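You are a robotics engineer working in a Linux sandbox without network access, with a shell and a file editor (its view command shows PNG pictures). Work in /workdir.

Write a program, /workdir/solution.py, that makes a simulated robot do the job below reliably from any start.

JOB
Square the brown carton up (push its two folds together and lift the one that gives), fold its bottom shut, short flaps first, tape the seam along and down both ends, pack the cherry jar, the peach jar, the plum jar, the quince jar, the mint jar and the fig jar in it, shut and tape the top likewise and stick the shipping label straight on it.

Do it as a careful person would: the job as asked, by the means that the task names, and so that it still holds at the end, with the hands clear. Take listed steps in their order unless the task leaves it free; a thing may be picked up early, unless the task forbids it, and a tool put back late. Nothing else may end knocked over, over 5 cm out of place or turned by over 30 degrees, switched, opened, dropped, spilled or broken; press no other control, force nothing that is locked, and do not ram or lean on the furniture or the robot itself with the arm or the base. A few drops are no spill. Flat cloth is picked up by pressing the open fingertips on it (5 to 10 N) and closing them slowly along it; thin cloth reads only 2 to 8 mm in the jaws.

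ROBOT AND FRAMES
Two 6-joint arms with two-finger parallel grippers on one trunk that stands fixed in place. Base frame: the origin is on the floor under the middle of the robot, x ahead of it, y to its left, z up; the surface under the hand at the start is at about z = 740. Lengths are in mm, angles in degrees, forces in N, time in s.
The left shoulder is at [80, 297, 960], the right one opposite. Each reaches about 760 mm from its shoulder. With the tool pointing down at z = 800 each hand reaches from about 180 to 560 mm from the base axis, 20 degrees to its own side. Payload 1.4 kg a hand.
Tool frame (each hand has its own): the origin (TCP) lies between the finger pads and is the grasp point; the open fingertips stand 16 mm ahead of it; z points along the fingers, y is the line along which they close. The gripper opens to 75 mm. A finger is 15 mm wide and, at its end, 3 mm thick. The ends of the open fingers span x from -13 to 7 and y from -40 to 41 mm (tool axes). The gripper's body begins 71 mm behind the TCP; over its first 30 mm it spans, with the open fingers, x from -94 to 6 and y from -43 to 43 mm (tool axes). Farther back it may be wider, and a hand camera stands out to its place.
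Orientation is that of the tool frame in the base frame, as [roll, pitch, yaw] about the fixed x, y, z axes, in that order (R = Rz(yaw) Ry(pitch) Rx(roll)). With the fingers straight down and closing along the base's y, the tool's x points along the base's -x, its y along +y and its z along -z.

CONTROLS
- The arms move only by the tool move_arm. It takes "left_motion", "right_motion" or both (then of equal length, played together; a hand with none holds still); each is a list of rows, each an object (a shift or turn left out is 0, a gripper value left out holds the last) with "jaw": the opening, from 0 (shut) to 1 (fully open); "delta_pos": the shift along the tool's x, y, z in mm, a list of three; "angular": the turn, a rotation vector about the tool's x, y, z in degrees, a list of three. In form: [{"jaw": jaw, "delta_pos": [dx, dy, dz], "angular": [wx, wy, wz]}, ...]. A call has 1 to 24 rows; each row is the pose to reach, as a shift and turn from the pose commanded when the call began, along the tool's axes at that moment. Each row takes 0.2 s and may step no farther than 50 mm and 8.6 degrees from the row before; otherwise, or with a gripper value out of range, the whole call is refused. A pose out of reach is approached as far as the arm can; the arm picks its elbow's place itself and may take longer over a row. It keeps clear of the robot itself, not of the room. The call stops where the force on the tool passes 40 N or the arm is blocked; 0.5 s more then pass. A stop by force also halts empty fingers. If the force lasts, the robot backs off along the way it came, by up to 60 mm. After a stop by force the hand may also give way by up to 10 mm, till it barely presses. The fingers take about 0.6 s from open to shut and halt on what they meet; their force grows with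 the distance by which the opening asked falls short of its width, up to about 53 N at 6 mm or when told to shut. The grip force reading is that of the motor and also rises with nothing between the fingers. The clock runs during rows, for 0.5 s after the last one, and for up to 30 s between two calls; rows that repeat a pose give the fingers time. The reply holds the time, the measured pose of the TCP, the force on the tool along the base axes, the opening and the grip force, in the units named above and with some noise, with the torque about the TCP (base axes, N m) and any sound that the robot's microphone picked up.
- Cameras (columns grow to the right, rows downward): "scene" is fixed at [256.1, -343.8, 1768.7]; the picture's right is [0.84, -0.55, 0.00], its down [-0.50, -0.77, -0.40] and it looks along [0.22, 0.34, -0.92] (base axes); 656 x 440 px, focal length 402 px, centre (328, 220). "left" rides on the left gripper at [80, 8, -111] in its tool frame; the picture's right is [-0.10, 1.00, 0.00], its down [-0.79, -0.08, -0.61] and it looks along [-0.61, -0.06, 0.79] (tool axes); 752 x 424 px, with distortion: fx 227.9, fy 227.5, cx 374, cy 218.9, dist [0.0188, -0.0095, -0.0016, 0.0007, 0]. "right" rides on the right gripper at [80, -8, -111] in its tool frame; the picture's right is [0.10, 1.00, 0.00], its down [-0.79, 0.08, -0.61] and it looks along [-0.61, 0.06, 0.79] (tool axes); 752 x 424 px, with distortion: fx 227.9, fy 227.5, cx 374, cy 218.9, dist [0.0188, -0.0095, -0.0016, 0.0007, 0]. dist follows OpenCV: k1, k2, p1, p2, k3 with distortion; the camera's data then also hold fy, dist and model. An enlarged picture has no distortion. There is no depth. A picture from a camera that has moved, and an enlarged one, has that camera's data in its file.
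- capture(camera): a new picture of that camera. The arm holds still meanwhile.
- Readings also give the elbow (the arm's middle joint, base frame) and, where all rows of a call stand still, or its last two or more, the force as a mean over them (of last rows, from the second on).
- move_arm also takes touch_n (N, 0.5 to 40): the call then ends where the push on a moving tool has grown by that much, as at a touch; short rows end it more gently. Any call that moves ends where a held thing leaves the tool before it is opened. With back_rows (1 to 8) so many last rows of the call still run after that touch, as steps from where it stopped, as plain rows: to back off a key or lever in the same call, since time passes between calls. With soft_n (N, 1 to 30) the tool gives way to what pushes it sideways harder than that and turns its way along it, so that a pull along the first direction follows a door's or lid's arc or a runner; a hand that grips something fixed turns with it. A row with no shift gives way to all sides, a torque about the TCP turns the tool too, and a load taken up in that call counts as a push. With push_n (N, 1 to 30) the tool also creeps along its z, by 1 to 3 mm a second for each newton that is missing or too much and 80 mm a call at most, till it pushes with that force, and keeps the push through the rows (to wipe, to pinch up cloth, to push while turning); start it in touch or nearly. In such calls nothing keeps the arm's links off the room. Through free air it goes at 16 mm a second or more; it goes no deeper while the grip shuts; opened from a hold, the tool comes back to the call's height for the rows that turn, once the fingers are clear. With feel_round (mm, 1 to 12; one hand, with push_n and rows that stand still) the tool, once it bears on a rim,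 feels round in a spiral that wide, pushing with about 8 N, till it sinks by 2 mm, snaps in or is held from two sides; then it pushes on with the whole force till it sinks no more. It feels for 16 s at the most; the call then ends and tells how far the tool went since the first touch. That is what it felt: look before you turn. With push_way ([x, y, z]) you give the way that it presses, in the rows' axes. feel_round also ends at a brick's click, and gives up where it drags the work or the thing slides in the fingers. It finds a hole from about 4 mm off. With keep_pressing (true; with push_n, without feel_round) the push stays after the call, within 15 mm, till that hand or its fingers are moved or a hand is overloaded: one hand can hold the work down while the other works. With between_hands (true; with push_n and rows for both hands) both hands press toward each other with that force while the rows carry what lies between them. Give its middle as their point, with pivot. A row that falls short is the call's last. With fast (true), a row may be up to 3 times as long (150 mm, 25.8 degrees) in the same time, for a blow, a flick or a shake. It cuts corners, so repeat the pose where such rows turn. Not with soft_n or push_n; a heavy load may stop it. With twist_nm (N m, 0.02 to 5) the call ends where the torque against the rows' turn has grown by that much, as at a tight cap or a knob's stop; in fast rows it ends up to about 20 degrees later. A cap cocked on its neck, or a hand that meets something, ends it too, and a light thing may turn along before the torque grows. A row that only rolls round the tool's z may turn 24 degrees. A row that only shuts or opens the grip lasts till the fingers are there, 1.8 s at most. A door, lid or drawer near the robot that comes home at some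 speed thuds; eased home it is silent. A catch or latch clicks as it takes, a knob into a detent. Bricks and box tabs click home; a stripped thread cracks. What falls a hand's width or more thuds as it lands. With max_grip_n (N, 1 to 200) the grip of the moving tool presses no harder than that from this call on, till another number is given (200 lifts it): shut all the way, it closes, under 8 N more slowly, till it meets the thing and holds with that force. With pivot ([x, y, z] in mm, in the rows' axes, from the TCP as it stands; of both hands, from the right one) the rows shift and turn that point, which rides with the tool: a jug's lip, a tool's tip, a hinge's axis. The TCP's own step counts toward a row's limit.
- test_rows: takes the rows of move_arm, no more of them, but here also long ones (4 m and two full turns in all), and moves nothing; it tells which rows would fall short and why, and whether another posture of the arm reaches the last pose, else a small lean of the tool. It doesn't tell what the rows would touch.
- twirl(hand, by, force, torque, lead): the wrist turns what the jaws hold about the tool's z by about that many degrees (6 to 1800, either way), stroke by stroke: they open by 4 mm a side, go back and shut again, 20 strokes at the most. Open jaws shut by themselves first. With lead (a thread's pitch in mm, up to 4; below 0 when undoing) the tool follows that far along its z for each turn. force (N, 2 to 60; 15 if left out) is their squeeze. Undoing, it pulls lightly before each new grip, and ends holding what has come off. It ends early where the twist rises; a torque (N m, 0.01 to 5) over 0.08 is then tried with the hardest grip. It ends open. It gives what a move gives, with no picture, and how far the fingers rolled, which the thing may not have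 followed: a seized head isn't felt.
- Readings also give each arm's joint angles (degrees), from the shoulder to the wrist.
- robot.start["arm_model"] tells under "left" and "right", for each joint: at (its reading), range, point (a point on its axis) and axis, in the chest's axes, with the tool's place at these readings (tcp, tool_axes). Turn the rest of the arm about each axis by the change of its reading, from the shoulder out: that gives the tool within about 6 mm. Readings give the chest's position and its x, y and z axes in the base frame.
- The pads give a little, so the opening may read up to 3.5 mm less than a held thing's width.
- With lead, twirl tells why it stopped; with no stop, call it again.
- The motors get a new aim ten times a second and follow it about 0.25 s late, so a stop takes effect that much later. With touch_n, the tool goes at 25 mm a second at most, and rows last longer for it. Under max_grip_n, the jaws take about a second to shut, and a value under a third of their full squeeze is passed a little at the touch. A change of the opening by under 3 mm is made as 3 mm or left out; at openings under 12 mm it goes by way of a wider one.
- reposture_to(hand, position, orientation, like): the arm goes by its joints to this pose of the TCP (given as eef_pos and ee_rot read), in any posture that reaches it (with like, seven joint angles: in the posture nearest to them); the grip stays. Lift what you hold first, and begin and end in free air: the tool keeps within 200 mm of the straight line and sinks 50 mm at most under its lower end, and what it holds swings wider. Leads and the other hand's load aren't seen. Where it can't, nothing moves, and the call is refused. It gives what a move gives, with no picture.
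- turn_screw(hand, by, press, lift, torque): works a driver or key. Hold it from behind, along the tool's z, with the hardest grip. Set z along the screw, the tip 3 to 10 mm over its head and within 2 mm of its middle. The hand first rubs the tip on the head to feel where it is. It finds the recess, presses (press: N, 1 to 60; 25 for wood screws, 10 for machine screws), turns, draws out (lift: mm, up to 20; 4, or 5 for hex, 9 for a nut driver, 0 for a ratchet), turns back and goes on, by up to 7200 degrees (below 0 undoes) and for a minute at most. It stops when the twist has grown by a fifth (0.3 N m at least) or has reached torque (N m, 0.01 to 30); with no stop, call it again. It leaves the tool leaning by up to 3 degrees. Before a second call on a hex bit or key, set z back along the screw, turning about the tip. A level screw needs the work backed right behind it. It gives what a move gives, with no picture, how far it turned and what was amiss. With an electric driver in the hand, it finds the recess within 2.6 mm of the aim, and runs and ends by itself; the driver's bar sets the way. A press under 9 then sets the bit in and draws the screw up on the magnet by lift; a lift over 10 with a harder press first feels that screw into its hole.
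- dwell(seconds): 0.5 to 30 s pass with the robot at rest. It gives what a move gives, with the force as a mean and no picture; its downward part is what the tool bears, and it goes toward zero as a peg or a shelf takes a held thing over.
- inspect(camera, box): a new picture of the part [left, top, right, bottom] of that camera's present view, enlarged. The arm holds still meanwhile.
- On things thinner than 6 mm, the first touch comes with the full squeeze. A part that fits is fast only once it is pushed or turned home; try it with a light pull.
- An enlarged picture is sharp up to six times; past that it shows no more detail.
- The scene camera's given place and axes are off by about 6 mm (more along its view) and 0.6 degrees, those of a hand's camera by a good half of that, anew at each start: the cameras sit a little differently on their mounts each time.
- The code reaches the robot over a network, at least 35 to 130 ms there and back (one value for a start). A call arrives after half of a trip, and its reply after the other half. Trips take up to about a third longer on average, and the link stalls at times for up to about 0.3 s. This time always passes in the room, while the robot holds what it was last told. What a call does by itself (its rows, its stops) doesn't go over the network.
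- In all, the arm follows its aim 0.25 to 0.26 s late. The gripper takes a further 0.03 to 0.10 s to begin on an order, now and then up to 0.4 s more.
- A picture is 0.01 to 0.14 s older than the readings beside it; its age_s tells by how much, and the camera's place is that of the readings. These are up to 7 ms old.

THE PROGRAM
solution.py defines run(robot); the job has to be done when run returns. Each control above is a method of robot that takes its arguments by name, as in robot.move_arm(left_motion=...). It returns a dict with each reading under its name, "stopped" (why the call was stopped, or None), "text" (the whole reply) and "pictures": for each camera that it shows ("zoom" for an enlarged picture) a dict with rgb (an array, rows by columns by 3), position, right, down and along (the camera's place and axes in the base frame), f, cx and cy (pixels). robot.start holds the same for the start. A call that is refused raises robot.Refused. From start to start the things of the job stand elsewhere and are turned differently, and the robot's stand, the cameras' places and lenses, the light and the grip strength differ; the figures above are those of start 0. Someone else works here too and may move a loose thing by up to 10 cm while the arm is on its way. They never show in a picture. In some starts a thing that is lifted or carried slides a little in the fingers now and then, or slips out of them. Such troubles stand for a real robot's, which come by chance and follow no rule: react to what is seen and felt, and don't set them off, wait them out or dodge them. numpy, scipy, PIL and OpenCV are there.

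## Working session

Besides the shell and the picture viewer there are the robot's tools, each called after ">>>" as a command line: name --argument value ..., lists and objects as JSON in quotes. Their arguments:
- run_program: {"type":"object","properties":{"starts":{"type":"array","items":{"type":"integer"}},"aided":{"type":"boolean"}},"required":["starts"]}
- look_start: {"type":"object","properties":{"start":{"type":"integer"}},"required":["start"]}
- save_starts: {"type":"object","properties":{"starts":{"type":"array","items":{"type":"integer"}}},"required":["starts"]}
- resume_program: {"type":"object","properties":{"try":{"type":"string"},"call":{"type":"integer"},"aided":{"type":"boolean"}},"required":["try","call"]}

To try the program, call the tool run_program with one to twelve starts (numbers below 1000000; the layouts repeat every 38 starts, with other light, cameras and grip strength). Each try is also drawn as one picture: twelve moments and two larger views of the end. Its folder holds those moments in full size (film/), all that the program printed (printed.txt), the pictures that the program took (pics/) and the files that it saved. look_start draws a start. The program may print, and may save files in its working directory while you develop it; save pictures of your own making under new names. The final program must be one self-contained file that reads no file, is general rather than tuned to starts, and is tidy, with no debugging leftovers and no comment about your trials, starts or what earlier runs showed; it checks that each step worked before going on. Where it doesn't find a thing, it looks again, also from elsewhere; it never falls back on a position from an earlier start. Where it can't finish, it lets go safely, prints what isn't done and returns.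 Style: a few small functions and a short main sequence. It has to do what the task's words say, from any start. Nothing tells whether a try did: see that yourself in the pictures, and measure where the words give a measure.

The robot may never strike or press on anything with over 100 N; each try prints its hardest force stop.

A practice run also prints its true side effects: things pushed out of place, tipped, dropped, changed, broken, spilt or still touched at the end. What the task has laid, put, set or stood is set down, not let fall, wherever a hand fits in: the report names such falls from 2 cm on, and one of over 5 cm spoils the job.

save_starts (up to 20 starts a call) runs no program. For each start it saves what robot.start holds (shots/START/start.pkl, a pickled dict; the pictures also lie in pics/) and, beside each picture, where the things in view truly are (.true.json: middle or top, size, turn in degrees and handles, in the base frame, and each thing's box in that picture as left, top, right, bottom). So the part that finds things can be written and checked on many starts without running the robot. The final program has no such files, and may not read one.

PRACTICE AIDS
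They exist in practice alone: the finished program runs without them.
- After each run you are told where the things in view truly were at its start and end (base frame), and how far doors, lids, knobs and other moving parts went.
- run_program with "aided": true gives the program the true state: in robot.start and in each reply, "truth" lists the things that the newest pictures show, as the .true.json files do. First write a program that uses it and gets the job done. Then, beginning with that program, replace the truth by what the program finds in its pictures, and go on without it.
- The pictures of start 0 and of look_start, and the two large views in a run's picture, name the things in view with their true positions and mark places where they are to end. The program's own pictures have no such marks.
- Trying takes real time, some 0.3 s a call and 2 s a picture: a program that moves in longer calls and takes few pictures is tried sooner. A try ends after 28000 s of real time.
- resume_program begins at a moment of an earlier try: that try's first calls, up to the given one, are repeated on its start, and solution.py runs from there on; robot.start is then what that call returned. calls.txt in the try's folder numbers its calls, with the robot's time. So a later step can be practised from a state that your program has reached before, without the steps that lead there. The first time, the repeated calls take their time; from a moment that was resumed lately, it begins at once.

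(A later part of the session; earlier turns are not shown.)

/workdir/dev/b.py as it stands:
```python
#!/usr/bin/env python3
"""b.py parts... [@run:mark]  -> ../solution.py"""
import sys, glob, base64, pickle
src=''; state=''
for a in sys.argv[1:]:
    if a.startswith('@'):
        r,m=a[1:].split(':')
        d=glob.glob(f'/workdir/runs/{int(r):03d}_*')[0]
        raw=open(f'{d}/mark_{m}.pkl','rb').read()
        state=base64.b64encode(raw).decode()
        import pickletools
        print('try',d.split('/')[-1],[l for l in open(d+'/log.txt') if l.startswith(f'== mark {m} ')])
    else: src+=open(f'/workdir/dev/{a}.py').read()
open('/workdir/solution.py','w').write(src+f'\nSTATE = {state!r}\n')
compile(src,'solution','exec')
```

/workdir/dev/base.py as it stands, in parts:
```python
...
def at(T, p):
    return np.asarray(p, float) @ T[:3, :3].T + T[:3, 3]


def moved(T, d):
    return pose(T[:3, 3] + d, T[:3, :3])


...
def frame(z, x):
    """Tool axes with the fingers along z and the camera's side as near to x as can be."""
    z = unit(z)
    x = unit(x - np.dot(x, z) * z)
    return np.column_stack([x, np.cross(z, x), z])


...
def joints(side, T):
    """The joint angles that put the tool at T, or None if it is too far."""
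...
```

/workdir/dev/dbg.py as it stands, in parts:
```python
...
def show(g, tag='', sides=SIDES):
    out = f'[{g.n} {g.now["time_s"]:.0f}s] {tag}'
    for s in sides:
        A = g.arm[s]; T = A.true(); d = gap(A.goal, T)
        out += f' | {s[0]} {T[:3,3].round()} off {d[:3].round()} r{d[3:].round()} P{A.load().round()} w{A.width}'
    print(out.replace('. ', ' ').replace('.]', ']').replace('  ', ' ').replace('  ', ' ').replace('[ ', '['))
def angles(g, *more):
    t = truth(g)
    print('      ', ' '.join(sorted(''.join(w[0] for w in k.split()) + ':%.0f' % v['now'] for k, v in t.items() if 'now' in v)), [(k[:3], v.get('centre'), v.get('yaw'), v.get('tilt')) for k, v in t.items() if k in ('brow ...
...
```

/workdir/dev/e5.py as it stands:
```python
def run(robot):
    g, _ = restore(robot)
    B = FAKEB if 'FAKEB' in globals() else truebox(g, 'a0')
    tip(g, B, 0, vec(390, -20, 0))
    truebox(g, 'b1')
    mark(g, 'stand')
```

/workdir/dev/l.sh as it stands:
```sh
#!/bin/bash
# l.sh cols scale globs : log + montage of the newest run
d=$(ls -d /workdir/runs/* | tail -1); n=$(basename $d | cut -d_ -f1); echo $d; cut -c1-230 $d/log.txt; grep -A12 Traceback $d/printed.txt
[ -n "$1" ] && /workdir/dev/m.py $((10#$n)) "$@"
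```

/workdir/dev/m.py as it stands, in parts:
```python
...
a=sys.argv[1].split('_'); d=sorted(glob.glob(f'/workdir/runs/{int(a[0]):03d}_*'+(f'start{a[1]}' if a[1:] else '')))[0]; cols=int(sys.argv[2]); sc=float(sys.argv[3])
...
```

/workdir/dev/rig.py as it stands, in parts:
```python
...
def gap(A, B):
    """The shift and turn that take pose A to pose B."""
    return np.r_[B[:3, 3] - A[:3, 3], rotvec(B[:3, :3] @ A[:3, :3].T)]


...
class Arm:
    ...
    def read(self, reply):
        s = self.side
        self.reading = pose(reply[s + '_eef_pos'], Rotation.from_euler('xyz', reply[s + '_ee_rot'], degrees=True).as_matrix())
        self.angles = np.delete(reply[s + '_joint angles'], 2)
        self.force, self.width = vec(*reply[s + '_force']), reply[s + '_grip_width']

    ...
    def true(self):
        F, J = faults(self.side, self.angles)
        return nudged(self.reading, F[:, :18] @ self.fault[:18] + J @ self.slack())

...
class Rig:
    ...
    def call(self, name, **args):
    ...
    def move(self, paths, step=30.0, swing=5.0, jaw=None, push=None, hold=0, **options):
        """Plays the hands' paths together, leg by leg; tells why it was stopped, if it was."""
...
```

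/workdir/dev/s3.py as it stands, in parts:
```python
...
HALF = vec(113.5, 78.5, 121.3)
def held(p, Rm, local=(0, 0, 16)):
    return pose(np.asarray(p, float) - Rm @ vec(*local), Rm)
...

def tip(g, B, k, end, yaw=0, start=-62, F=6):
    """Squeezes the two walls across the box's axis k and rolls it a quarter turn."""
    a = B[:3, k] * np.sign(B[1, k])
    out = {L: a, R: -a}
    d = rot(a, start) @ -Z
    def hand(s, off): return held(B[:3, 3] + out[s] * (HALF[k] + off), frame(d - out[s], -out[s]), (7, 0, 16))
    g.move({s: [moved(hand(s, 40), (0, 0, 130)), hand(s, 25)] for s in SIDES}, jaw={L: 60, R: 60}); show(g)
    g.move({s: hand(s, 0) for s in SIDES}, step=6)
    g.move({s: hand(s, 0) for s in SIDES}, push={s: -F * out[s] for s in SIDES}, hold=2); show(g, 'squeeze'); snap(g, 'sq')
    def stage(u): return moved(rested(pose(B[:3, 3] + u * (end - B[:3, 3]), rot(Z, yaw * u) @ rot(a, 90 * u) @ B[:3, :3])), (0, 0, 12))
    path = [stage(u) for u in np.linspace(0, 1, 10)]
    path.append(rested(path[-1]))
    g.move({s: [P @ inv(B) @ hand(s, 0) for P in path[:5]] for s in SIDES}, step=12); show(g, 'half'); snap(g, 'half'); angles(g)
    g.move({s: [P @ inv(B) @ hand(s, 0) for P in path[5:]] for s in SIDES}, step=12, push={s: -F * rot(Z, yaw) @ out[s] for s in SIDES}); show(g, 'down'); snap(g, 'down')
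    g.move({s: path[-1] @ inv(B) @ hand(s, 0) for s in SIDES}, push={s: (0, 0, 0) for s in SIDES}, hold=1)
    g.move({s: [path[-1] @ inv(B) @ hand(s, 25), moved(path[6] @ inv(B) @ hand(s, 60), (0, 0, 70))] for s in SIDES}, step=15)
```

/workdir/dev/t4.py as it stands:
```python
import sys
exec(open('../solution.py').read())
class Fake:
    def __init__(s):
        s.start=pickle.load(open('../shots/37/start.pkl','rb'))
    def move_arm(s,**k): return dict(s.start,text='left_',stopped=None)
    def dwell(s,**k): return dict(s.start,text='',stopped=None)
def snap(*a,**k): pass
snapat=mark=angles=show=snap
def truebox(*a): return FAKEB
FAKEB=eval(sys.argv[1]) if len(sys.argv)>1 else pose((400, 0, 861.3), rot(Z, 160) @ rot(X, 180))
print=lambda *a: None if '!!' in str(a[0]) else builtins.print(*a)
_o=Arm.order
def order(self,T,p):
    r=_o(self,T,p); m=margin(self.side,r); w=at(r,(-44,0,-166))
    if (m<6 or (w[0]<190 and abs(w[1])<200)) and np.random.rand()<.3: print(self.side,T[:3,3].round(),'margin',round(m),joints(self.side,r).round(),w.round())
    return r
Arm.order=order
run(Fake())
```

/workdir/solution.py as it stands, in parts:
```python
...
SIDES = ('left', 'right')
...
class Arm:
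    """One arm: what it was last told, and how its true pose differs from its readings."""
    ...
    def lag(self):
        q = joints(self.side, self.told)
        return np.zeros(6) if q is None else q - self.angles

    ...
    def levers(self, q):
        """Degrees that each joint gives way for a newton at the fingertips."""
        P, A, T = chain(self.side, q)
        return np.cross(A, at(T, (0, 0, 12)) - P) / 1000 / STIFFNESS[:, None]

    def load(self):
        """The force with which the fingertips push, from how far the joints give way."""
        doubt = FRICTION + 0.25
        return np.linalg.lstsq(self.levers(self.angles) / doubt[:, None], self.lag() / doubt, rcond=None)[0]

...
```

```bash
cd /workdir/dev; cat m.py; ./l.sh 3 0.8 a0 sq half down b1
```

```text
#!/usr/bin/env python3
"""m.py run cols scale names... -> pics/a.png"""
import sys,glob,cv2,numpy as np,os
a=sys.argv[1].split('_'); d=sorted(glob.glob(f'/workdir/runs/{int(a[0]):03d}_*'+(f'start{a[1]}' if a[1:] else '')))[0]; cols=int(sys.argv[2]); sc=float(sys.argv[3])
fs=[]
for n in sys.argv[4:]: fs+=sorted(glob.glob(f'{d}/{n}.png'))
ims=[]
for f in fs:
    im=cv2.imread(f); im=cv2.resize(im,None,fx=sc,fy=sc,interpolation=cv2.INTER_AREA if sc<1 else cv2.INTER_CUBIC)
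    cv2.putText(im,os.path.basename(f)[:-4],(4,16),0,0.55,(0,255,255),2); ims.append(im)
h=max(i.shape[0] for i in ims); w=max(i.shape[1] for i in ims)
rows=(len(ims)+cols-1)//cols
out=np.zeros((rows*h,cols*w,3),np.uint8)
for k,i in enumerate(ims): out[k//cols*h:k//cols*h+i.shape[0],k%cols*w:k%cols*w+i.shape[1]]=i
cv2.imwrite('/workdir/pics/a.png',out); print(out.shape)
/workdir/runs/020_start37
       bbf:0 btf:0 bw:91 lw:89 rbf:-0 rtf:-0 rw:89 [('bro', [440.0, -27.0, 742.0], -87.0, 0)]
       box [440.2 -27.9 818.6] x [ -6. 100.   1.] z [100.   6.  -0.]
   >> ['stopped in row 20 (right hand): the force on the tool passed its limit at 40 N (the readings are from after the stop); the commanded pose is now the measured one']
[34 52s] | l [428 137 858] off [0 0 0] r[0 0 0] P[1 -1 -0] w59.4 | r [440 -184 846] off [0 0 0] r[0 0 0] P[-0 -1 -0] w60.5
[36 56s] squeeze | l [423 96 819] off [-5 -5 -4] r[-0 2 -0] P[0 -0 3] w59.4 | r [452 -159 840] off [10 -1 19] r[-1 -9 -0] P[-1 7 -9] w59.6
[38 58s] half | l [408 104 898] off [-0 -1 1] r[-1 0 -1] P[-2 1 3] w59.4 | r [424 -153 893] off [1 1 -3] r[-1 -1 1] P[-3 -0 1] w60.5
       bw:92 lbf:-0 ltf:0 lw:88 rbf:-0 rtf:-0 rw:88 [('bro', [428.0, -18.0, 742.0], -86.0, 0)]
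[40 62s] down | l [400 102 910] off [14 -8 42] r[-14 -3 3] P[-1 -18 -21] w58.8 | r [414 -143 905] off [14 6 38] r[11 -0 -6] P[-4 24 -25] w59.4
       bbf:0 bw:92 lbf:-0 ltf:0 lw:88 rbf:-0 rw:88 [('bro', [422.0, -13.0, 742.0], -85.0, 0)]
       box [422.6 -16.6 818.5] x [ -8. 100.   1.] z [100.   8.  -0.]
== mark stand call 44
(704, 1575, 3)
```

View /workdir/pics/a.png

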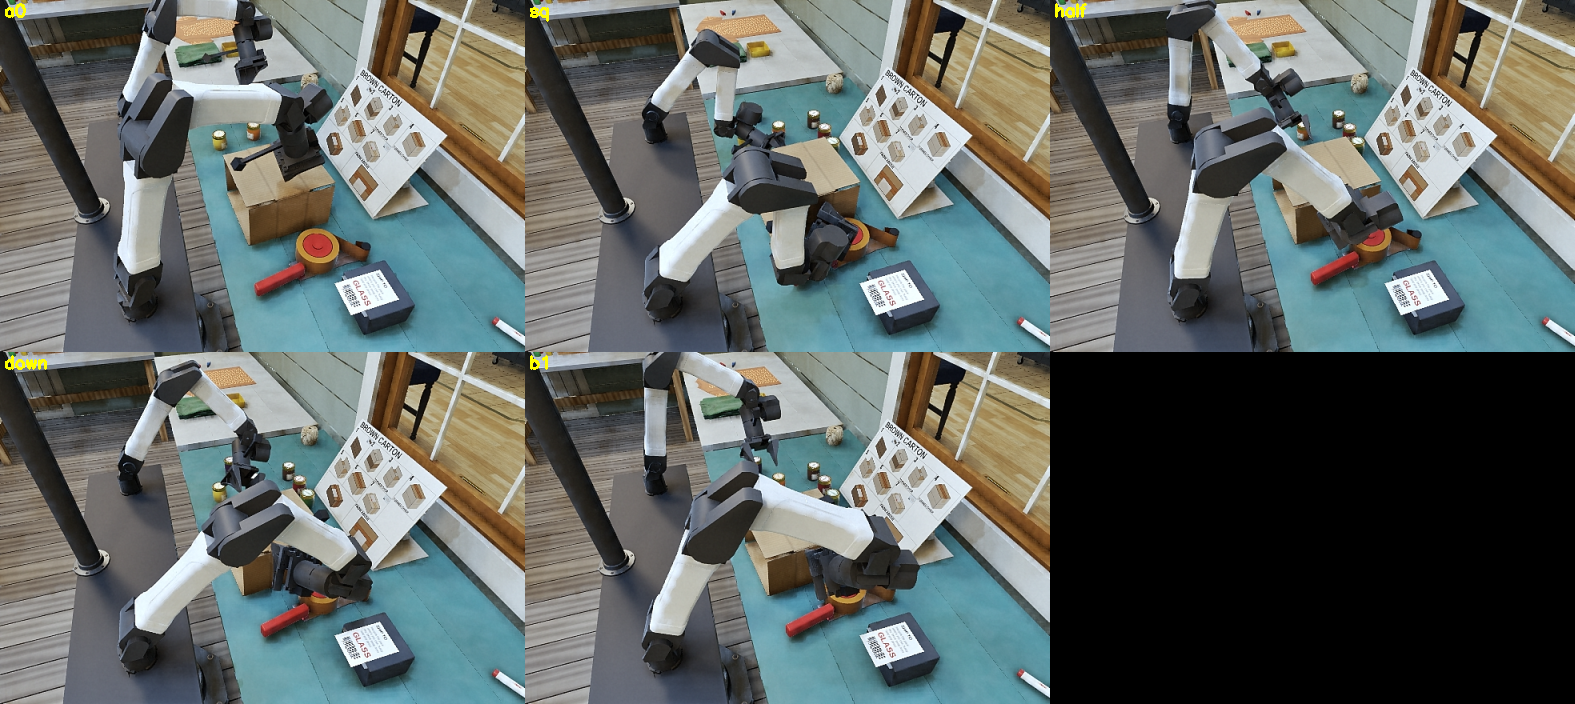

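```bash
cd /workdir/dev; python3 - <<'EOF'
s=open('s3.py').read()
s=s.replace("def tip(g, B, k, end, yaw=0, start=-62, F=6):","def tip(g, B, k, end, spot, yaw=0, start=-62, F=6, jaw=50):")
s=s.replace("held(B[:3, 3] + out[s] * (HALF[k] + off), frame(d - out[s], -out[s]), (7, 0, 16))","held(at(B, spot) + out[s] * (HALF[k] + off), frame(d - 0.72 * out[s], -out[s]), (7, 0, 16))")
s=s.replace("jaw={L: 60, R: 60}","jaw={L: jaw, R: jaw}")
open('s3.py','w').write(s)
EOF
sed -i 's/vec(390, -20, 0))/vec(370, -10, 0), (0, 40, 0))/' e5.py
./b.py base rig calv dbg s3 e5 @16:square; python3 t4.py "pose((440,-28,818.6),np.column_stack([Y,Z,X]))"
```

```text
try 016_start37 ['== mark square call 32\n']
```

>>> resume_program --try "016_start37" --call 32 --aided true

```text
start 37: the program ran to its end; ended at 64 s after 12 calls; force stops 2, the hardest at 42 N; side effects: post carton right is still touched; post carton back is still touched; post carton left is still touched; picture: runs/021_start37/film.png
truly, at the start (base frame, mm): brown carton middle [440.0, 110.0, 742.0], turned -90.0 degrees; cherry jar middle [634.0, 268.0, 770.0], turned 34.0 degrees; brown carton inside top [400.0, 110.0, 818.0], turned -90.0 degrees; peach jar middle [479.0, 336.0, 770.0], turned -90.0 degrees; plum jar middle [425.0, 478.0, 770.0], turned -170.0 degrees; quince jar middle [345.0, 316.0, 770.0], turned 68.0 degrees; mint jar middle [628.0, 180.0, 770.0], turned 109.0 degrees; fig jar middle [629.0, 368.0, 770.0], turned 34.0 degrees; shipping label middle [525.0, -390.0, 815.0], turned -90.0 degrees; brown carton back bottom flap middle [356.0, -40.0, 751.0], turned to 0.0 degrees (shut 90.0, open 0.0); brown carton right bottom flap middle [360.0, -75.0, 744.0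], turned to -0.0 degrees (shut 90.0, open 0.0); brown carton left bottom flap middle [360.0, 145.0, 748.0], turned to 0.0 degrees (shut 90.0, open 0.0); brown carton front bottom flap middle [356.0, 110.0, 742.0], turned to 0.0 degrees (shut 90.0, open 0.0); brown carton back wall middle [440.0, -40.0, 751.0], turned to 178.0 degrees (shut 90.0, open 0.0); brown carton right wall middle [440.0, -75.0, 744.0], turned to 2.0 degrees (shut 90.0, open 0.0); brown carton left wall middle [440.0, 145.0, 748.0], turned to 2.0 degrees (shut 90.0, open 0.0)
truly, at the end (base frame, mm): brown carton middle [436.0, 7.0, 742.0], turned -86.0 degrees; cherry jar middle [634.0, 268.0, 770.0], turned 34.0 degrees; peach jar middle [479.0, 336.0, 770.0], turned -90.0 degrees; plum jar middle [425.0, 478.0, 770.0], turned -170.0 degrees; quince jar middle [345.0, 316.0, 770.0], turned 68.0 degrees; mint jar middle [628.0, 180.0, 770.0], turned 109.0 degrees; fig jar middle [629.0, 368.0, 770.0], turned 34.0 degrees; shipping label middle [525.0, -390.0, 815.0], turned -90.0 degrees; brown carton left wall middle [429.0, 111.0, 818.0], turned to 84.1 degrees (shut 90.0, open 0.0); brown carton right wall middle [443.0, -112.0, 818.0], turned to 84.1 degrees (shut 90.0, open 0.0); brown carton right bottom flap middle [363.0, -117.0, 818.0], turned to -0.0 degrees (shut 90.0, open 0.0); brown carton back wall middle [436.0, -8.0, 895.0], turned to 95.9 degrees (shut 90.0, open 0.0); brown carton left bottom flap middle [349.0, 106.0, 818.0], turned to -0.0 degrees (shut 90.0, open 0.0); brown carton left top flap middle [509.0, 116.0, 818.0], turned to 0.0 degrees (shut 90.0, open 0.0); brown carton right top flap middle [523.0, -107.0, 818.0], turned to -0.0 degrees (shut 90.0, open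 0.0); brown carton back bottom flap middle [353.0, -13.0, 895.0], turned to 0.0 degrees (shut 90.0, open 0.0)
truly, parts that move: brown carton back bottom flap turns from 90 (shut) to 0 (open) degrees: 0 at the start, 0 to 0 on the way, 0 at the end; brown carton right bottom flap turns from 90 (shut) to 0 (open) degrees: -0 at the start, -0 to -0 on the way, -0 at the end; brown carton left bottom flap turns from 90 (shut) to 0 (open) degrees: 0 at the start, 0 to 0 on the way, -0 at the end; brown carton front bottom flap turns from 90 (shut) to 0 (open) degrees: 0 at the start, 0 to 0 on the way, 0 at the end; brown carton back wall turns from 90 (shut) to 0 (open) degrees: 178 at the start, 90.9 to 178 on the way, 95.9 at the end; brown carton right wall turns from 90 (shut) to 0 (open) degrees: 2 at the start, 2 to 89.1 on the way, 84.1 at the end; brown carton left wall turns from 90 (shut) to 0 (open) degrees: 2 at the start, 2 to 89.1 on the way, 84.1 at the end; brown carton back top flap turns from 90 (shut) to 0 (open) degrees: 0 at the start, 0 to 0 on the way, 0 at the end
```

```bash
cd /workdir/dev; ./l.sh 2 0.8 sq half down b1
```

```text
/workdir/runs/021_start37
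       bbf:0 btf:0 bw:91 lw:89 rbf:-0 rtf:-0 rw:89 [('bro', [440.0, -27.0, 742.0], -87.0, 0)]
       box [440.2 -27.9 818.6] x [ -6. 100.   1.] z [100.   6.  -0.]
[34 52s] | l [422 130 858] off [-2 5 -6] r[0 2 1] P[9 -9 -2] w50.4 | r [436 -178 844] off [-4 4 -18] r[1 3 -0] P[-6 -11 6] w50.4
[36 55s] squeeze | l [428 100 864] off [2 0 0] r[0 -0 1] P[-1 -3 1] w50.4 | r [436 -153 849] off [-4 4 -13] r[0 2 -1] P[-5 -4 4] w50.4
[38 58s] half | l [427 105 939] off [3 -5 9] r[-2 -2 -1] P[-2 -0 -0] w50.4 | r [439 -140 920] off [0 7 -9] r[2 1 0] P[-6 -11 7] w50.4
       bbf:0 bw:99 lbf:-0 ltf:0 lw:81 rbf:-0 rtf:-0 rw:81 [('bro', [436.0, 7.0, 742.0], -86.0, 0)]
   >> ['stopped in row 11 (right hand): the force on the tool passed its limit at 42 N (the readings are from after the stop); the commanded pose is now the measured one']
[40 61s] down | l [422 112 917] off [0 0 0] r[0 0 0] P[-0 0 0] w50.1 | r [431 -123 916] off [0 0 0] r[0 0 0] P[0 -0 0] w50.1
   >> ['stopped in row 2 (right hand): the force on the tool passed its limit at 41 N (the readings are from after the stop); the commanded pose is now the measured one']
       bbf:0 bw:96 lbf:-0 ltf:0 lw:84 rbf:-0 rtf:-0 rw:84 [('bro', [436.0, 7.0, 742.0], -86.0, 0)]
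       box [436.1  -1.1 818.2] x [ -7. 100.   2.] z [100.   7.   0.]
== mark stand call 44
(704, 1050, 3)
```

View /workdir/pics/a.png

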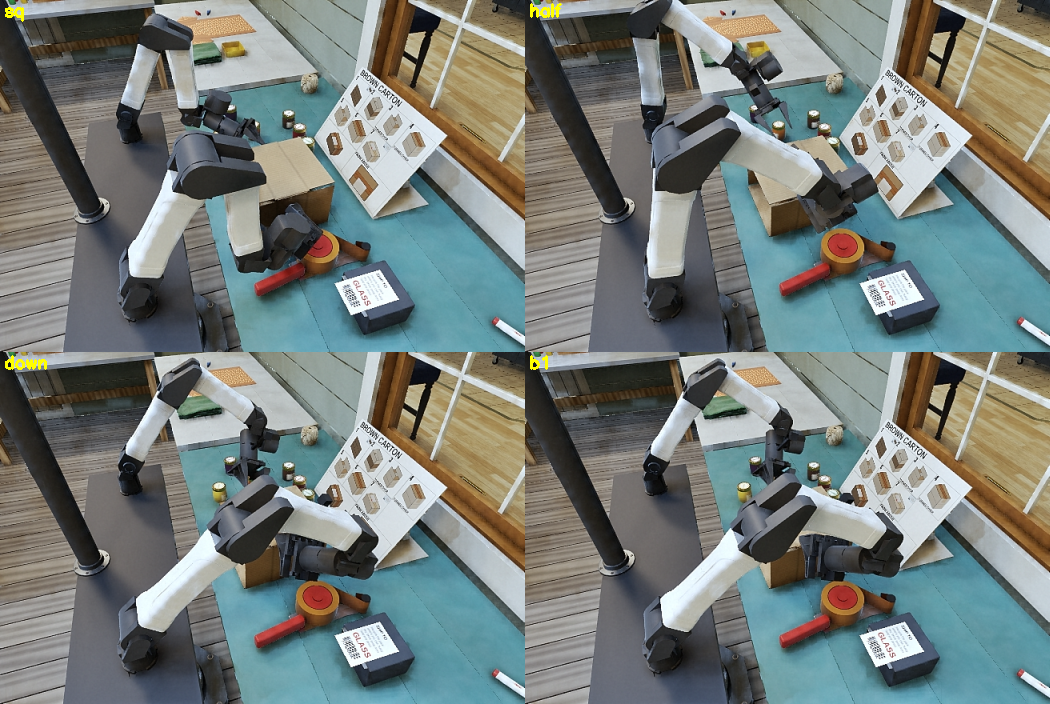

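```bash
cd /workdir/dev; cat >> dbg.py <<'EOF'
def sync(g, s):
    A = g.arm[s]; T = A.reading
    r = g.call('reposture_to', hand=s, position=T[:3, 3].tolist(), orientation=Rotation.from_matrix(T[:3, :3]).as_euler('xyz', degrees=True).tolist())
    A.told = T; A.q = joints(s, T); A.drift = np.zeros(6); A.push = np.zeros(3); A.goal = A.true()
    print('sync', s, gap(T, A.reading))
EOF
sed -i 's/    B = FAKEB.*/    B = truebox(g, "a0"); sync(g, R)/; s/(0, 40, 0))/(0, 40, 0), F=10)/' e5.py; sed -i 's/^snapat=mark/sync=snapat=mark/' t4.py
./b.py base rig calv dbg s3 e5 @16:square
```

```text
try 016_start37 ['== mark square call 32\n']
```

>>> resume_program --try "016_start37" --call 32 --aided true

```text
start 37: the program ran to its end; ended at 66 s after 13 calls; force stops 0; side effects: none; picture: runs/022_start37/film.png
truly, at the start (base frame, mm): brown carton middle [440.0, 110.0, 742.0], turned -90.0 degrees; cherry jar middle [634.0, 268.0, 770.0], turned 34.0 degrees; brown carton inside top [400.0, 110.0, 818.0], turned -90.0 degrees; peach jar middle [479.0, 336.0, 770.0], turned -90.0 degrees; plum jar middle [425.0, 478.0, 770.0], turned -170.0 degrees; quince jar middle [345.0, 316.0, 770.0], turned 68.0 degrees; mint jar middle [628.0, 180.0, 770.0], turned 109.0 degrees; fig jar middle [629.0, 368.0, 770.0], turned 34.0 degrees; shipping label middle [525.0, -390.0, 815.0], turned -90.0 degrees; brown carton back bottom flap middle [356.0, -40.0, 751.0], turned to 0.0 degrees (shut 90.0, open 0.0); brown carton right bottom flap middle [360.0, -75.0, 744.0], turned to -0.0 degrees (shut 90.0, open 0.0); brown carton left bottom flap middle [360.0, 145.0, 748.0], turned to 0.0 degrees (shut 90.0, open 0.0); brown carton front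 bottom flap middle [356.0, 110.0, 742.0], turned to 0.0 degrees (shut 90.0, open 0.0); brown carton back wall middle [440.0, -40.0, 751.0], turned to 178.0 degrees (shut 90.0, open 0.0); brown carton right wall middle [440.0, -75.0, 744.0], turned to 2.0 degrees (shut 90.0, open 0.0); brown carton left wall middle [440.0, 145.0, 748.0], turned to 2.0 degrees (shut 90.0, open 0.0)
truly, at the end (base frame, mm): brown carton middle [439.0, -19.0, 742.0], turned -87.0 degrees; cherry jar middle [634.0, 268.0, 770.0], turned 34.0 degrees; peach jar middle [479.0, 336.0, 770.0], turned -90.0 degrees; plum jar middle [425.0, 478.0, 770.0], turned -170.0 degrees; quince jar middle [345.0, 316.0, 770.0], turned 68.0 degrees; mint jar middle [628.0, 180.0, 770.0], turned 109.0 degrees; fig jar middle [629.0, 368.0, 770.0], turned 34.0 degrees; shipping label middle [525.0, -390.0, 815.0], turned -90.0 degrees; brown carton back wall middle [443.0, -94.0, 875.0], turned to 120.3 degrees (shut 90.0, open 0.0); brown carton back bottom flap middle [360.0, -99.0, 875.0], turned to 0.0 degrees (shut 90.0, open 0.0); brown carton back top flap middle [527.0, -89.0, 875.0], turned to 0.0 degrees (shut 90.0, open 0.0); brown carton right wall middle [448.0, -168.0, 808.0], turned to 59.7 degrees (shut 90.0, open 0.0); brown carton right bottom flap middle [368.0, -173.0, 807.0], turned to -0.0 degrees (shut 90.0, open 0.0); brown carton right top flap middle [527.0, -163.0, 807.0], turned to -0.0 degrees (shut 90.0, open 0.0); brown carton left wall middle [435.0, 55.0, 809.0], turned to 59.7 degrees (shut 90.0, open 0.0); brown carton left bottom flap middle [355.0, 50.0, 809.0], turned to -0.0 degrees (shut 90.0, open 0.0)
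truly, parts that move: brown carton back bottom flap turns from 90 (shut) to 0 (open) degrees: 0 at the start, 0 to 0 on the way, 0 at the end; brown carton right bottom flap turns from 90 (shut) to 0 (open) degrees: -0 at the start, -0 to -0 on the way, -0 at the end; brown carton left bottom flap turns from 90 (shut) to 0 (open) degrees: 0 at the start, 0 to 0 on the way, -0 at the end; brown carton front bottom flap turns from 90 (shut) to 0 (open) degrees: 0 at the start, 0 to 0 on the way, 0 at the end; brown carton back wall turns from 90 (shut) to 0 (open) degrees: 178 at the start, 90.2 to 178 on the way, 120.3 at the end; brown carton right wall turns from 90 (shut) to 0 (open) degrees: 2 at the start, 2 to 89.8 on the way, 59.7 at the end; brown carton left wall turns from 90 (shut) to 0 (open) degrees: 2 at the start, 2 to 89.8 on the way, 59.7 at the end; brown carton back top flap turns from 90 (shut) to 0 (open) degrees: 0 at the start, 0 to 0 on the way, 0 at the end
```

```bash
cd /workdir/dev; ./l.sh 2 0.8 sq half down b1
```

```text
/workdir/runs/022_start37
       bbf:0 btf:0 bw:91 lw:89 rbf:-0 rtf:-0 rw:89 [('bro', [440.0, -27.0, 742.0], -87.0, 0)]
       box [440.2 -27.9 818.6] x [ -6. 100.   1.] z [100.   6.  -0.]
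sync right [-0.5 -0.4 -0.1 -0.1  0.1 -0. ]
[35 53s] | l [422 130 857] off [-2 5 -6] r[0 2 1] P[9 -9 -2] w50.4 | r [440 -179 856] off [-1 3 -6] r[0 2 -1] P[-2 -5 4] w50.4
[37 56s] squeeze | l [428 98 865] off [3 -2 2] r[-0 -0 0] P[-3 -4 2] w50.4 | r [438 -156 861] off [-1 1 -1] r[0 1 -0] P[-2 4 2] w50.4
[39 59s] half | l [424 99 943] off [0 -10 13] r[-4 -2 -2] P[-3 0 0] w50.4 | r [437 -135 936] off [-1 13 7] r[3 -1 2] P[-3 -3 1] w50.4
       bbf:0 btf:0 bw:91 lbf:-0 lw:89 rbf:-0 rtf:-0 rw:89 [('bro', [440.0, -21.0, 742.0], -86.0, 0)]
[41 62s] down | l [417 103 907] off [10 -17 37] r[-13 -3 2] P[-2 -7 -14] w49.8 | r [431 -113 918] off [10 23 49] r[14 1 -5] P[-1 10 -21] w49.6
       bbf:0 btf:0 bw:120 lbf:-0 lw:60 rbf:-0 rtf:-0 rw:60 [('bro', [439.0, -19.0, 742.0], -87.0, 0)]
       box [442.  -62.9 807.9] x [-5. 99. 13.] z [100.   5.   2.]
== mark stand call 45
(704, 1050, 3)
```

View /workdir/pics/a.png

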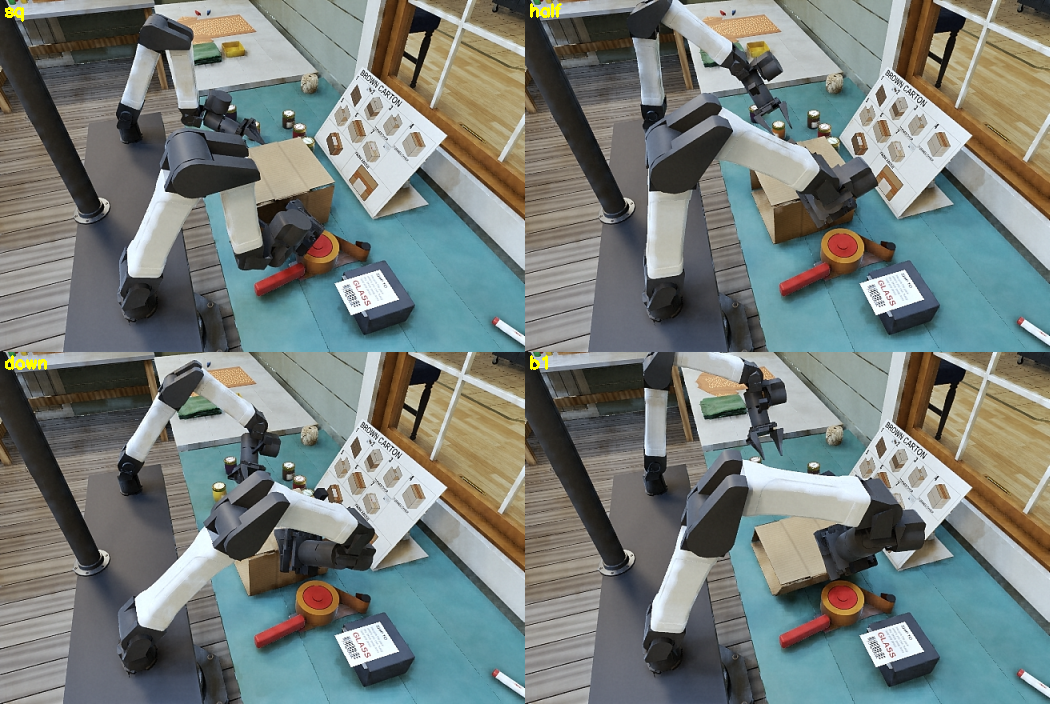

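```bash
cd /workdir/dev; cat > t5.py <<'EOF'
exec(open('../solution.py').read())
import sys
d=pickle.load(open(sys.argv[1],'rb'))
for s in SIDES:
    A=Arm.__new__(Arm); A.__dict__.update(d['arm'][s])
    builtins.print(s,'q',A.angles,'lag',A.lag(),'drift',A.drift,'ff',A.levers(A.angles)@A.push,'push',A.push,'force',A.force, d['now'][s+'_ft_torque'])
EOF
python3 t5.py ../runs/022_start37/sq.pkl; python3 t5.py ../runs/022_start37/half.pkl; ./m.py 22 1 1 sq; python3 -c "
import cv2
im=cv2.imread('/workdir/runs/022_start37/sq.png')[90:330,170:420]; cv2.imwrite('/workdir/pics/a.png',cv2.resize(im,None,fx=3,fy=3,interpolation=cv2.INTER_CUBIC))"
```

```text
left q [ 16.2  28.7 152.8 -69.3  71.9 103.6] lag [ 0.3  0.1 -0.  -1.2 -3.4  0.5] drift [ 1.   1.  -1.  -0.9  1.   1. ] ff [ 0.7 -0.1 -0.2 -0.8 -4.4 -0.2] push [  0.6 -10.   -0.1] force [-1.7  7.2 -3.8] [0.1, -0.02, -0.05]
right q [  1.2  27.3 150.6 -62.7  50.8  89.4] lag [ 0.3  0.3 -0.  -1.  -3.4  0.6] drift [ 1.  1.  1. -1.  1.  1.] ff [ 0.7  0.   0.   0.1 -4.3 -0. ] push [-0.6 10.   0.1] force [ 3.1 -4.7 -6.7] [-0.06, 0.04, 0.03]
left q [ 11.3   8.6 124.4  13.7  56.9 109.3] lag [ 0.1  0.5 -0.6  2.2 -1.2  0.3] drift [-1.  1. -1.  1. -1.  1.] ff [ 0.7 -0.  -0.1 -1.4 -3.8 -0.1] push [  0.6 -10.   -0.1] force [-5.7 -0.6 -0.4] [0.07, -0.1, 0.04]
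right q [  3.6  13.3 117.1  23.4  49.4  90.3] lag [-0.1  0.2 -0.1  2.3 -0.2  0.3] drift [ 1.  1. -1.  1.  1.  1.] ff [ 0.7 -0.  -0.  -0.1 -4.   0. ] push [-0.6 10.   0.1] force [-5.8 -0.5  0.1] [0.0, -0.11, 0.04]
(440, 656, 3)
```

View /workdir/pics/a.png

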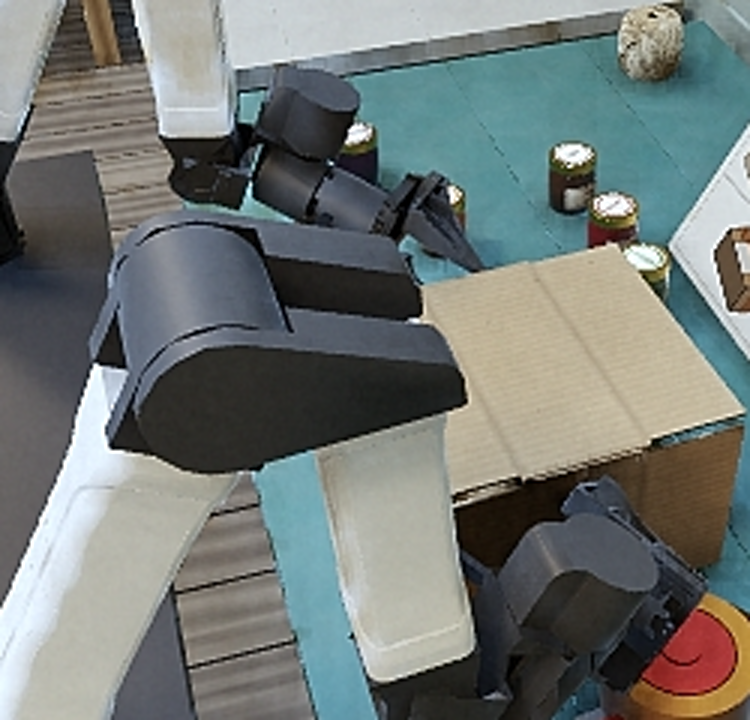

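```bash
cd /workdir/dev; python3 - <<'EOF'
s=open('s3.py').read()
s=s.replace("""    def stage(u)""","""    for dz in (10, 20, 30):
        g.move({s: moved(hand(s, 0), (0, 0, dz)) for s in SIDES}, step=5); show(g, dz); print([g.arm[s].lag() for s in SIDES], [g.arm[s].force for s in SIDES]); snap(g, f'u{dz}'); angles(g)
    return
    def stage(u)""")
open('s3x.py','w').write(s)
EOF
sed -i 's/F=10/F=16/' e5.py
./b.py base rig calv dbg s3x e5 @16:square
```

```text
try 016_start37 ['== mark square call 32\n']
```

>>> resume_program --try "016_start37" --call 32 --aided true

```text
start 37: the program ran to its end; ended at 59 s after 13 calls; force stops 0; side effects: post carton right is still touched; post carton left is still touched; picture: runs/023_start37/film.png
truly, at the start (base frame, mm): brown carton middle [440.0, 110.0, 742.0], turned -90.0 degrees; cherry jar middle [634.0, 268.0, 770.0], turned 34.0 degrees; brown carton inside top [400.0, 110.0, 818.0], turned -90.0 degrees; peach jar middle [479.0, 336.0, 770.0], turned -90.0 degrees; plum jar middle [425.0, 478.0, 770.0], turned -170.0 degrees; quince jar middle [345.0, 316.0, 770.0], turned 68.0 degrees; mint jar middle [628.0, 180.0, 770.0], turned 109.0 degrees; fig jar middle [629.0, 368.0, 770.0], turned 34.0 degrees; shipping label middle [525.0, -390.0, 815.0], turned -90.0 degrees; brown carton back bottom flap middle [356.0, -40.0, 751.0], turned to 0.0 degrees (shut 90.0, open 0.0); brown carton right bottom flap middle [360.0, -75.0, 744.0], turned to -0.0 degrees (shut 90.0, open 0.0); brown carton left bottom flap middle [360.0, 145.0, 748.0], turned to 0.0 degrees (shut 90.0, open 0.0); brown carton front bottom flap middle [356.0, 110.0, 742.0], turned to 0.0 degrees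 (shut 90.0, open 0.0); brown carton back wall middle [440.0, -40.0, 751.0], turned to 178.0 degrees (shut 90.0, open 0.0); brown carton right wall middle [440.0, -75.0, 744.0], turned to 2.0 degrees (shut 90.0, open 0.0); brown carton left wall middle [440.0, 145.0, 748.0], turned to 2.0 degrees (shut 90.0, open 0.0)
truly, at the end (base frame, mm): brown carton middle [441.0, -25.0, 742.0], turned -87.0 degrees; cherry jar middle [634.0, 268.0, 770.0], turned 34.0 degrees; peach jar middle [479.0, 336.0, 770.0], turned -90.0 degrees; plum jar middle [425.0, 478.0, 770.0], turned -170.0 degrees; quince jar middle [345.0, 316.0, 770.0], turned 68.0 degrees; mint jar middle [628.0, 180.0, 770.0], turned 109.0 degrees; fig jar middle [629.0, 368.0, 770.0], turned 34.0 degrees; shipping label middle [525.0, -390.0, 815.0], turned -90.0 degrees; brown carton right wall middle [447.0, -137.0, 819.0], turned to 89.3 degrees (shut 90.0, open 0.0); brown carton left wall middle [434.0, 86.0, 819.0], turned to 89.3 degrees (shut 90.0, open 0.0); brown carton right bottom flap middle [367.0, -142.0, 818.0], turned to -0.0 degrees (shut 90.0, open 0.0); brown carton left bottom flap middle [354.0, 82.0, 819.0], turned to -0.0 degrees (shut 90.0, open 0.0); brown carton right top flap middle [527.0, -132.0, 818.0], turned to -0.0 degrees (shut 90.0, open 0.0); brown carton left top flap middle [514.0, 91.0, 819.0], turned to 0.0 degrees (shut 90.0, open 0.0); brown carton back wall middle [441.0, -26.0, 895.0], turned to 90.7 degrees (shut 90.0, open 0.0); brown carton back bottom flap middle [357.0, -31.0, 895.0], turned to 0.0 degrees (shut 90.0, open 0.0)
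truly, parts that move: brown carton back bottom flap turns from 90 (shut) to 0 (open) degrees: 0 at the start, 0 to 0 on the way, 0 at the end; brown carton right bottom flap turns from 90 (shut) to 0 (open) degrees: -0 at the start, -0 to -0 on the way, -0 at the end; brown carton left bottom flap turns from 90 (shut) to 0 (open) degrees: 0 at the start, 0 to 0 on the way, -0 at the end; brown carton front bottom flap turns from 90 (shut) to 0 (open) degrees: 0 at the start, 0 to 0 on the way, 0 at the end; brown carton back wall turns from 90 (shut) to 0 (open) degrees: 178 at the start, 90.6 to 178 on the way, 90.7 at the end; brown carton right wall turns from 90 (shut) to 0 (open) degrees: 2 at the start, 2 to 89.4 on the way, 89.3 at the end; brown carton left wall turns from 90 (shut) to 0 (open) degrees: 2 at the start, 2 to 89.4 on the way, 89.3 at the end; brown carton back top flap turns from 90 (shut) to 0 (open) degrees: 0 at the start, 0 to 0 on the way, 0 at the end
```

```bash
cd /workdir/dev; ./l.sh; python3 t5.py ../runs/023_start37/sq.pkl
```

```text
/workdir/runs/023_start37
       bbf:0 btf:0 bw:91 lw:89 rbf:-0 rtf:-0 rw:89 [('bro', [440.0, -27.0, 742.0], -87.0, 0)]
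       box [440.2 -27.9 818.6] x [ -6. 100.   1.] z [100.   6.  -0.]
sync right [-0.7 -0.5 -0.5 -0.1  0.1 -0. ]
[35 53s] | l [422 130 856] off [-2 5 -7] r[1 2 1] P[9 -9 -1] w50.4 | r [440 -179 856] off [-1 3 -7] r[0 2 -1] P[-2 -5 4] w50.4
[37 56s] squeeze | l [426 97 865] off [1 -3 2] r[0 -0 0] P[-3 -8 3] w50.4 | r [438 -154 862] off [-2 3 -0] r[0 0 -0] P[-2 10 2] w50.4
[39 57s] 10 | l [426 97 874] off [1 -3 1] r[0 -0 0] P[-5 -7 2] w50.4 | r [439 -154 871] off [-1 3 -2] r[0 0 -0] P[-6 6 2] w50.4
[array([ 0.6, -0.1, -0. , -0.6, -6. ,  0.7]), array([ 0.6, -0.5,  0.2,  1. , -5.8,  0.6])] [array([ 1.4,  7.6, -5.7]), array([-0.2, -7.6, -5.9])]
       bw:91 lbf:-0 ltf:0 lw:89 rbf:-0 rtf:-0 rw:89 [('bro', [441.0, -26.0, 742.0], -87.0, 0)]
[41 58s] 20 | l [425 97 883] off [-0 -2 -0] r[1 0 -0] P[-4 -8 2] w50.4 | r [438 -154 882] off [-1 3 -0] r[0 0 -0] P[-5 7 2] w50.4
[array([ 0.6,  0.1, -0.1, -1.1, -6. ,  0.9]), array([ 0.5, -0.1, -0.1,  1.1, -5.9,  0.6])] [array([-0.2,  8.9, -5.8]), array([  1.4, -10.7,  -5.2])]
       bw:91 lbf:-0 ltf:0 lw:89 rbf:-0 rtf:-0 rw:89 [('bro', [441.0, -25.0, 742.0], -87.0, 0)]
[43 59s] 30 | l [426 98 893] off [0 -2 -1] r[1 0 -0] P[-3 -9 2] w50.4 | r [439 -153 892] off [-1 3 -0] r[0 0 -0] P[-5 6 2] w50.4
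[array([ 0.7,  0.1, -0.1, -1.1, -6. ,  1. ]), array([ 0.5, -0.1, -0.1,  0.9, -5.8,  0.5])] [array([-1.1,  9.1, -5.4]), array([ 0.9, -9.5, -5.8])]
       bbf:0 bw:91 lbf:-0 ltf:0 lw:89 rbf:-0 rtf:-0 rw:89 [('bro', [441.0, -25.0, 742.0], -87.0, 0)]
       bbf:0 bw:91 lbf:-0 ltf:0 lw:89 rbf:-0 rtf:-0 rw:89 [('bro', [441.0, -25.0, 742.0], -87.0, 0)]
       box [440.8 -25.5 818.6] x [ -6. 100.   0.] z [100.   6.   0.]
== mark stand call 45
left q [ 16.3  28.5 152.8 -69.   71.8 103.3] lag [ 0.6  0.2 -0.2 -2.  -6.   0.7] drift [ 1.   1.  -1.  -0.9  1.   1. ] ff [ 1.1 -0.1 -0.4 -1.4 -6.9 -0.3] push [  0.9 -16.   -0.1] force [-3.4 11.5  5.1] [0.25, 0.09, 0.03]
right q [  1.3  27.4 150.8 -63.4  50.7  89.5] lag [ 0.6  0.2 -0.2 -0.3 -5.9  0.5] drift [ 1.  1.  1. -1.  1.  1.] ff [ 1.1  0.   0.   0.1 -6.8 -0. ] push [-0.9 16.   0.1] force [-0.4 -8.5 -4.2] [-0.14, 0.02, -0.09]
```

```bash
cd /workdir/runs/022_start37; ls . film; tail -15 calls.txt | cut -c1-150; cat printed.txt | tail -5
```

```text
.:
a0.pkl
a0.png
b1.pkl
b1.png
calls.txt
down.pkl
down.png
film
film.png
half.pkl
half.png
log.txt
mark_stand.pkl
pics
printed.txt
solution.py
sq.pkl
sq.png

film:
00_47s.png
01_47s.png
02_47s.png
03_47s.png
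04_53s.png
05_56s.png
06_56s.png
07_59s.png
08_62s.png
09_66s.png
10_66s.png
11_66s.png
31 47.2 s move_arm
32 47.3 s capture
33 47.4 s capture
34 48.2 s reposture_to
35 52.9 s move_arm
36 54.7 s move_arm
37 55.9 s move_arm
38 56.0 s capture
39 58.6 s move_arm
40 58.7 s capture
41 61.5 s move_arm
42 61.6 s capture
43 62.6 s move_arm
44 65.5 s move_arm
45 65.5 s capture
```

View /workdir/runs/022_start37/film.png

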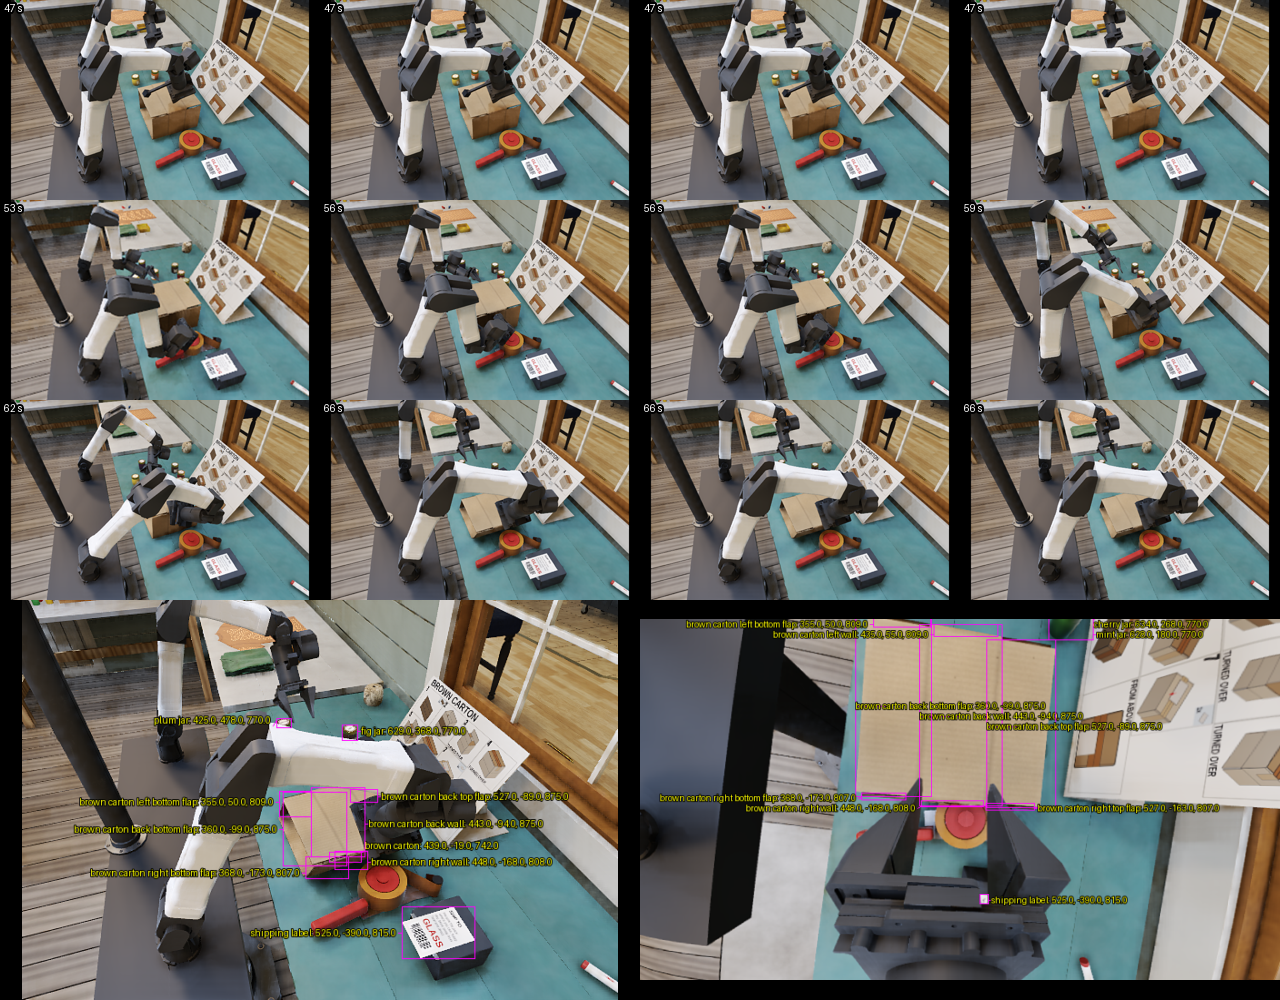

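```bash
cd /workdir/dev; python3 - <<'EOF'
s=open('s3x.py').read()
a=s.index("    for dz in (10"); b=s.index("    return\n")
s=s[:a]+"""    g.move({s: moved(hand(s, 0), (0, 0, 40)) for s in SIDES}, step=45); show(g); print([g.arm[s].lag() for s in SIDES]); snap(g, 'u1'); angles(g)
    snap(g, 'u2', R); snap(g, 'u3', L); angles(g)
"""+s[b:]
open('s3x.py','w').write(s)
EOF
sed -i 's/(0, 40, 0), F=16/(0, 0, 0), F=22, start=-40/' e5.py
./b.py base rig calv dbg s3x e5 @16:square
```

```text
try 016_start37 ['== mark square call 32\n']
```

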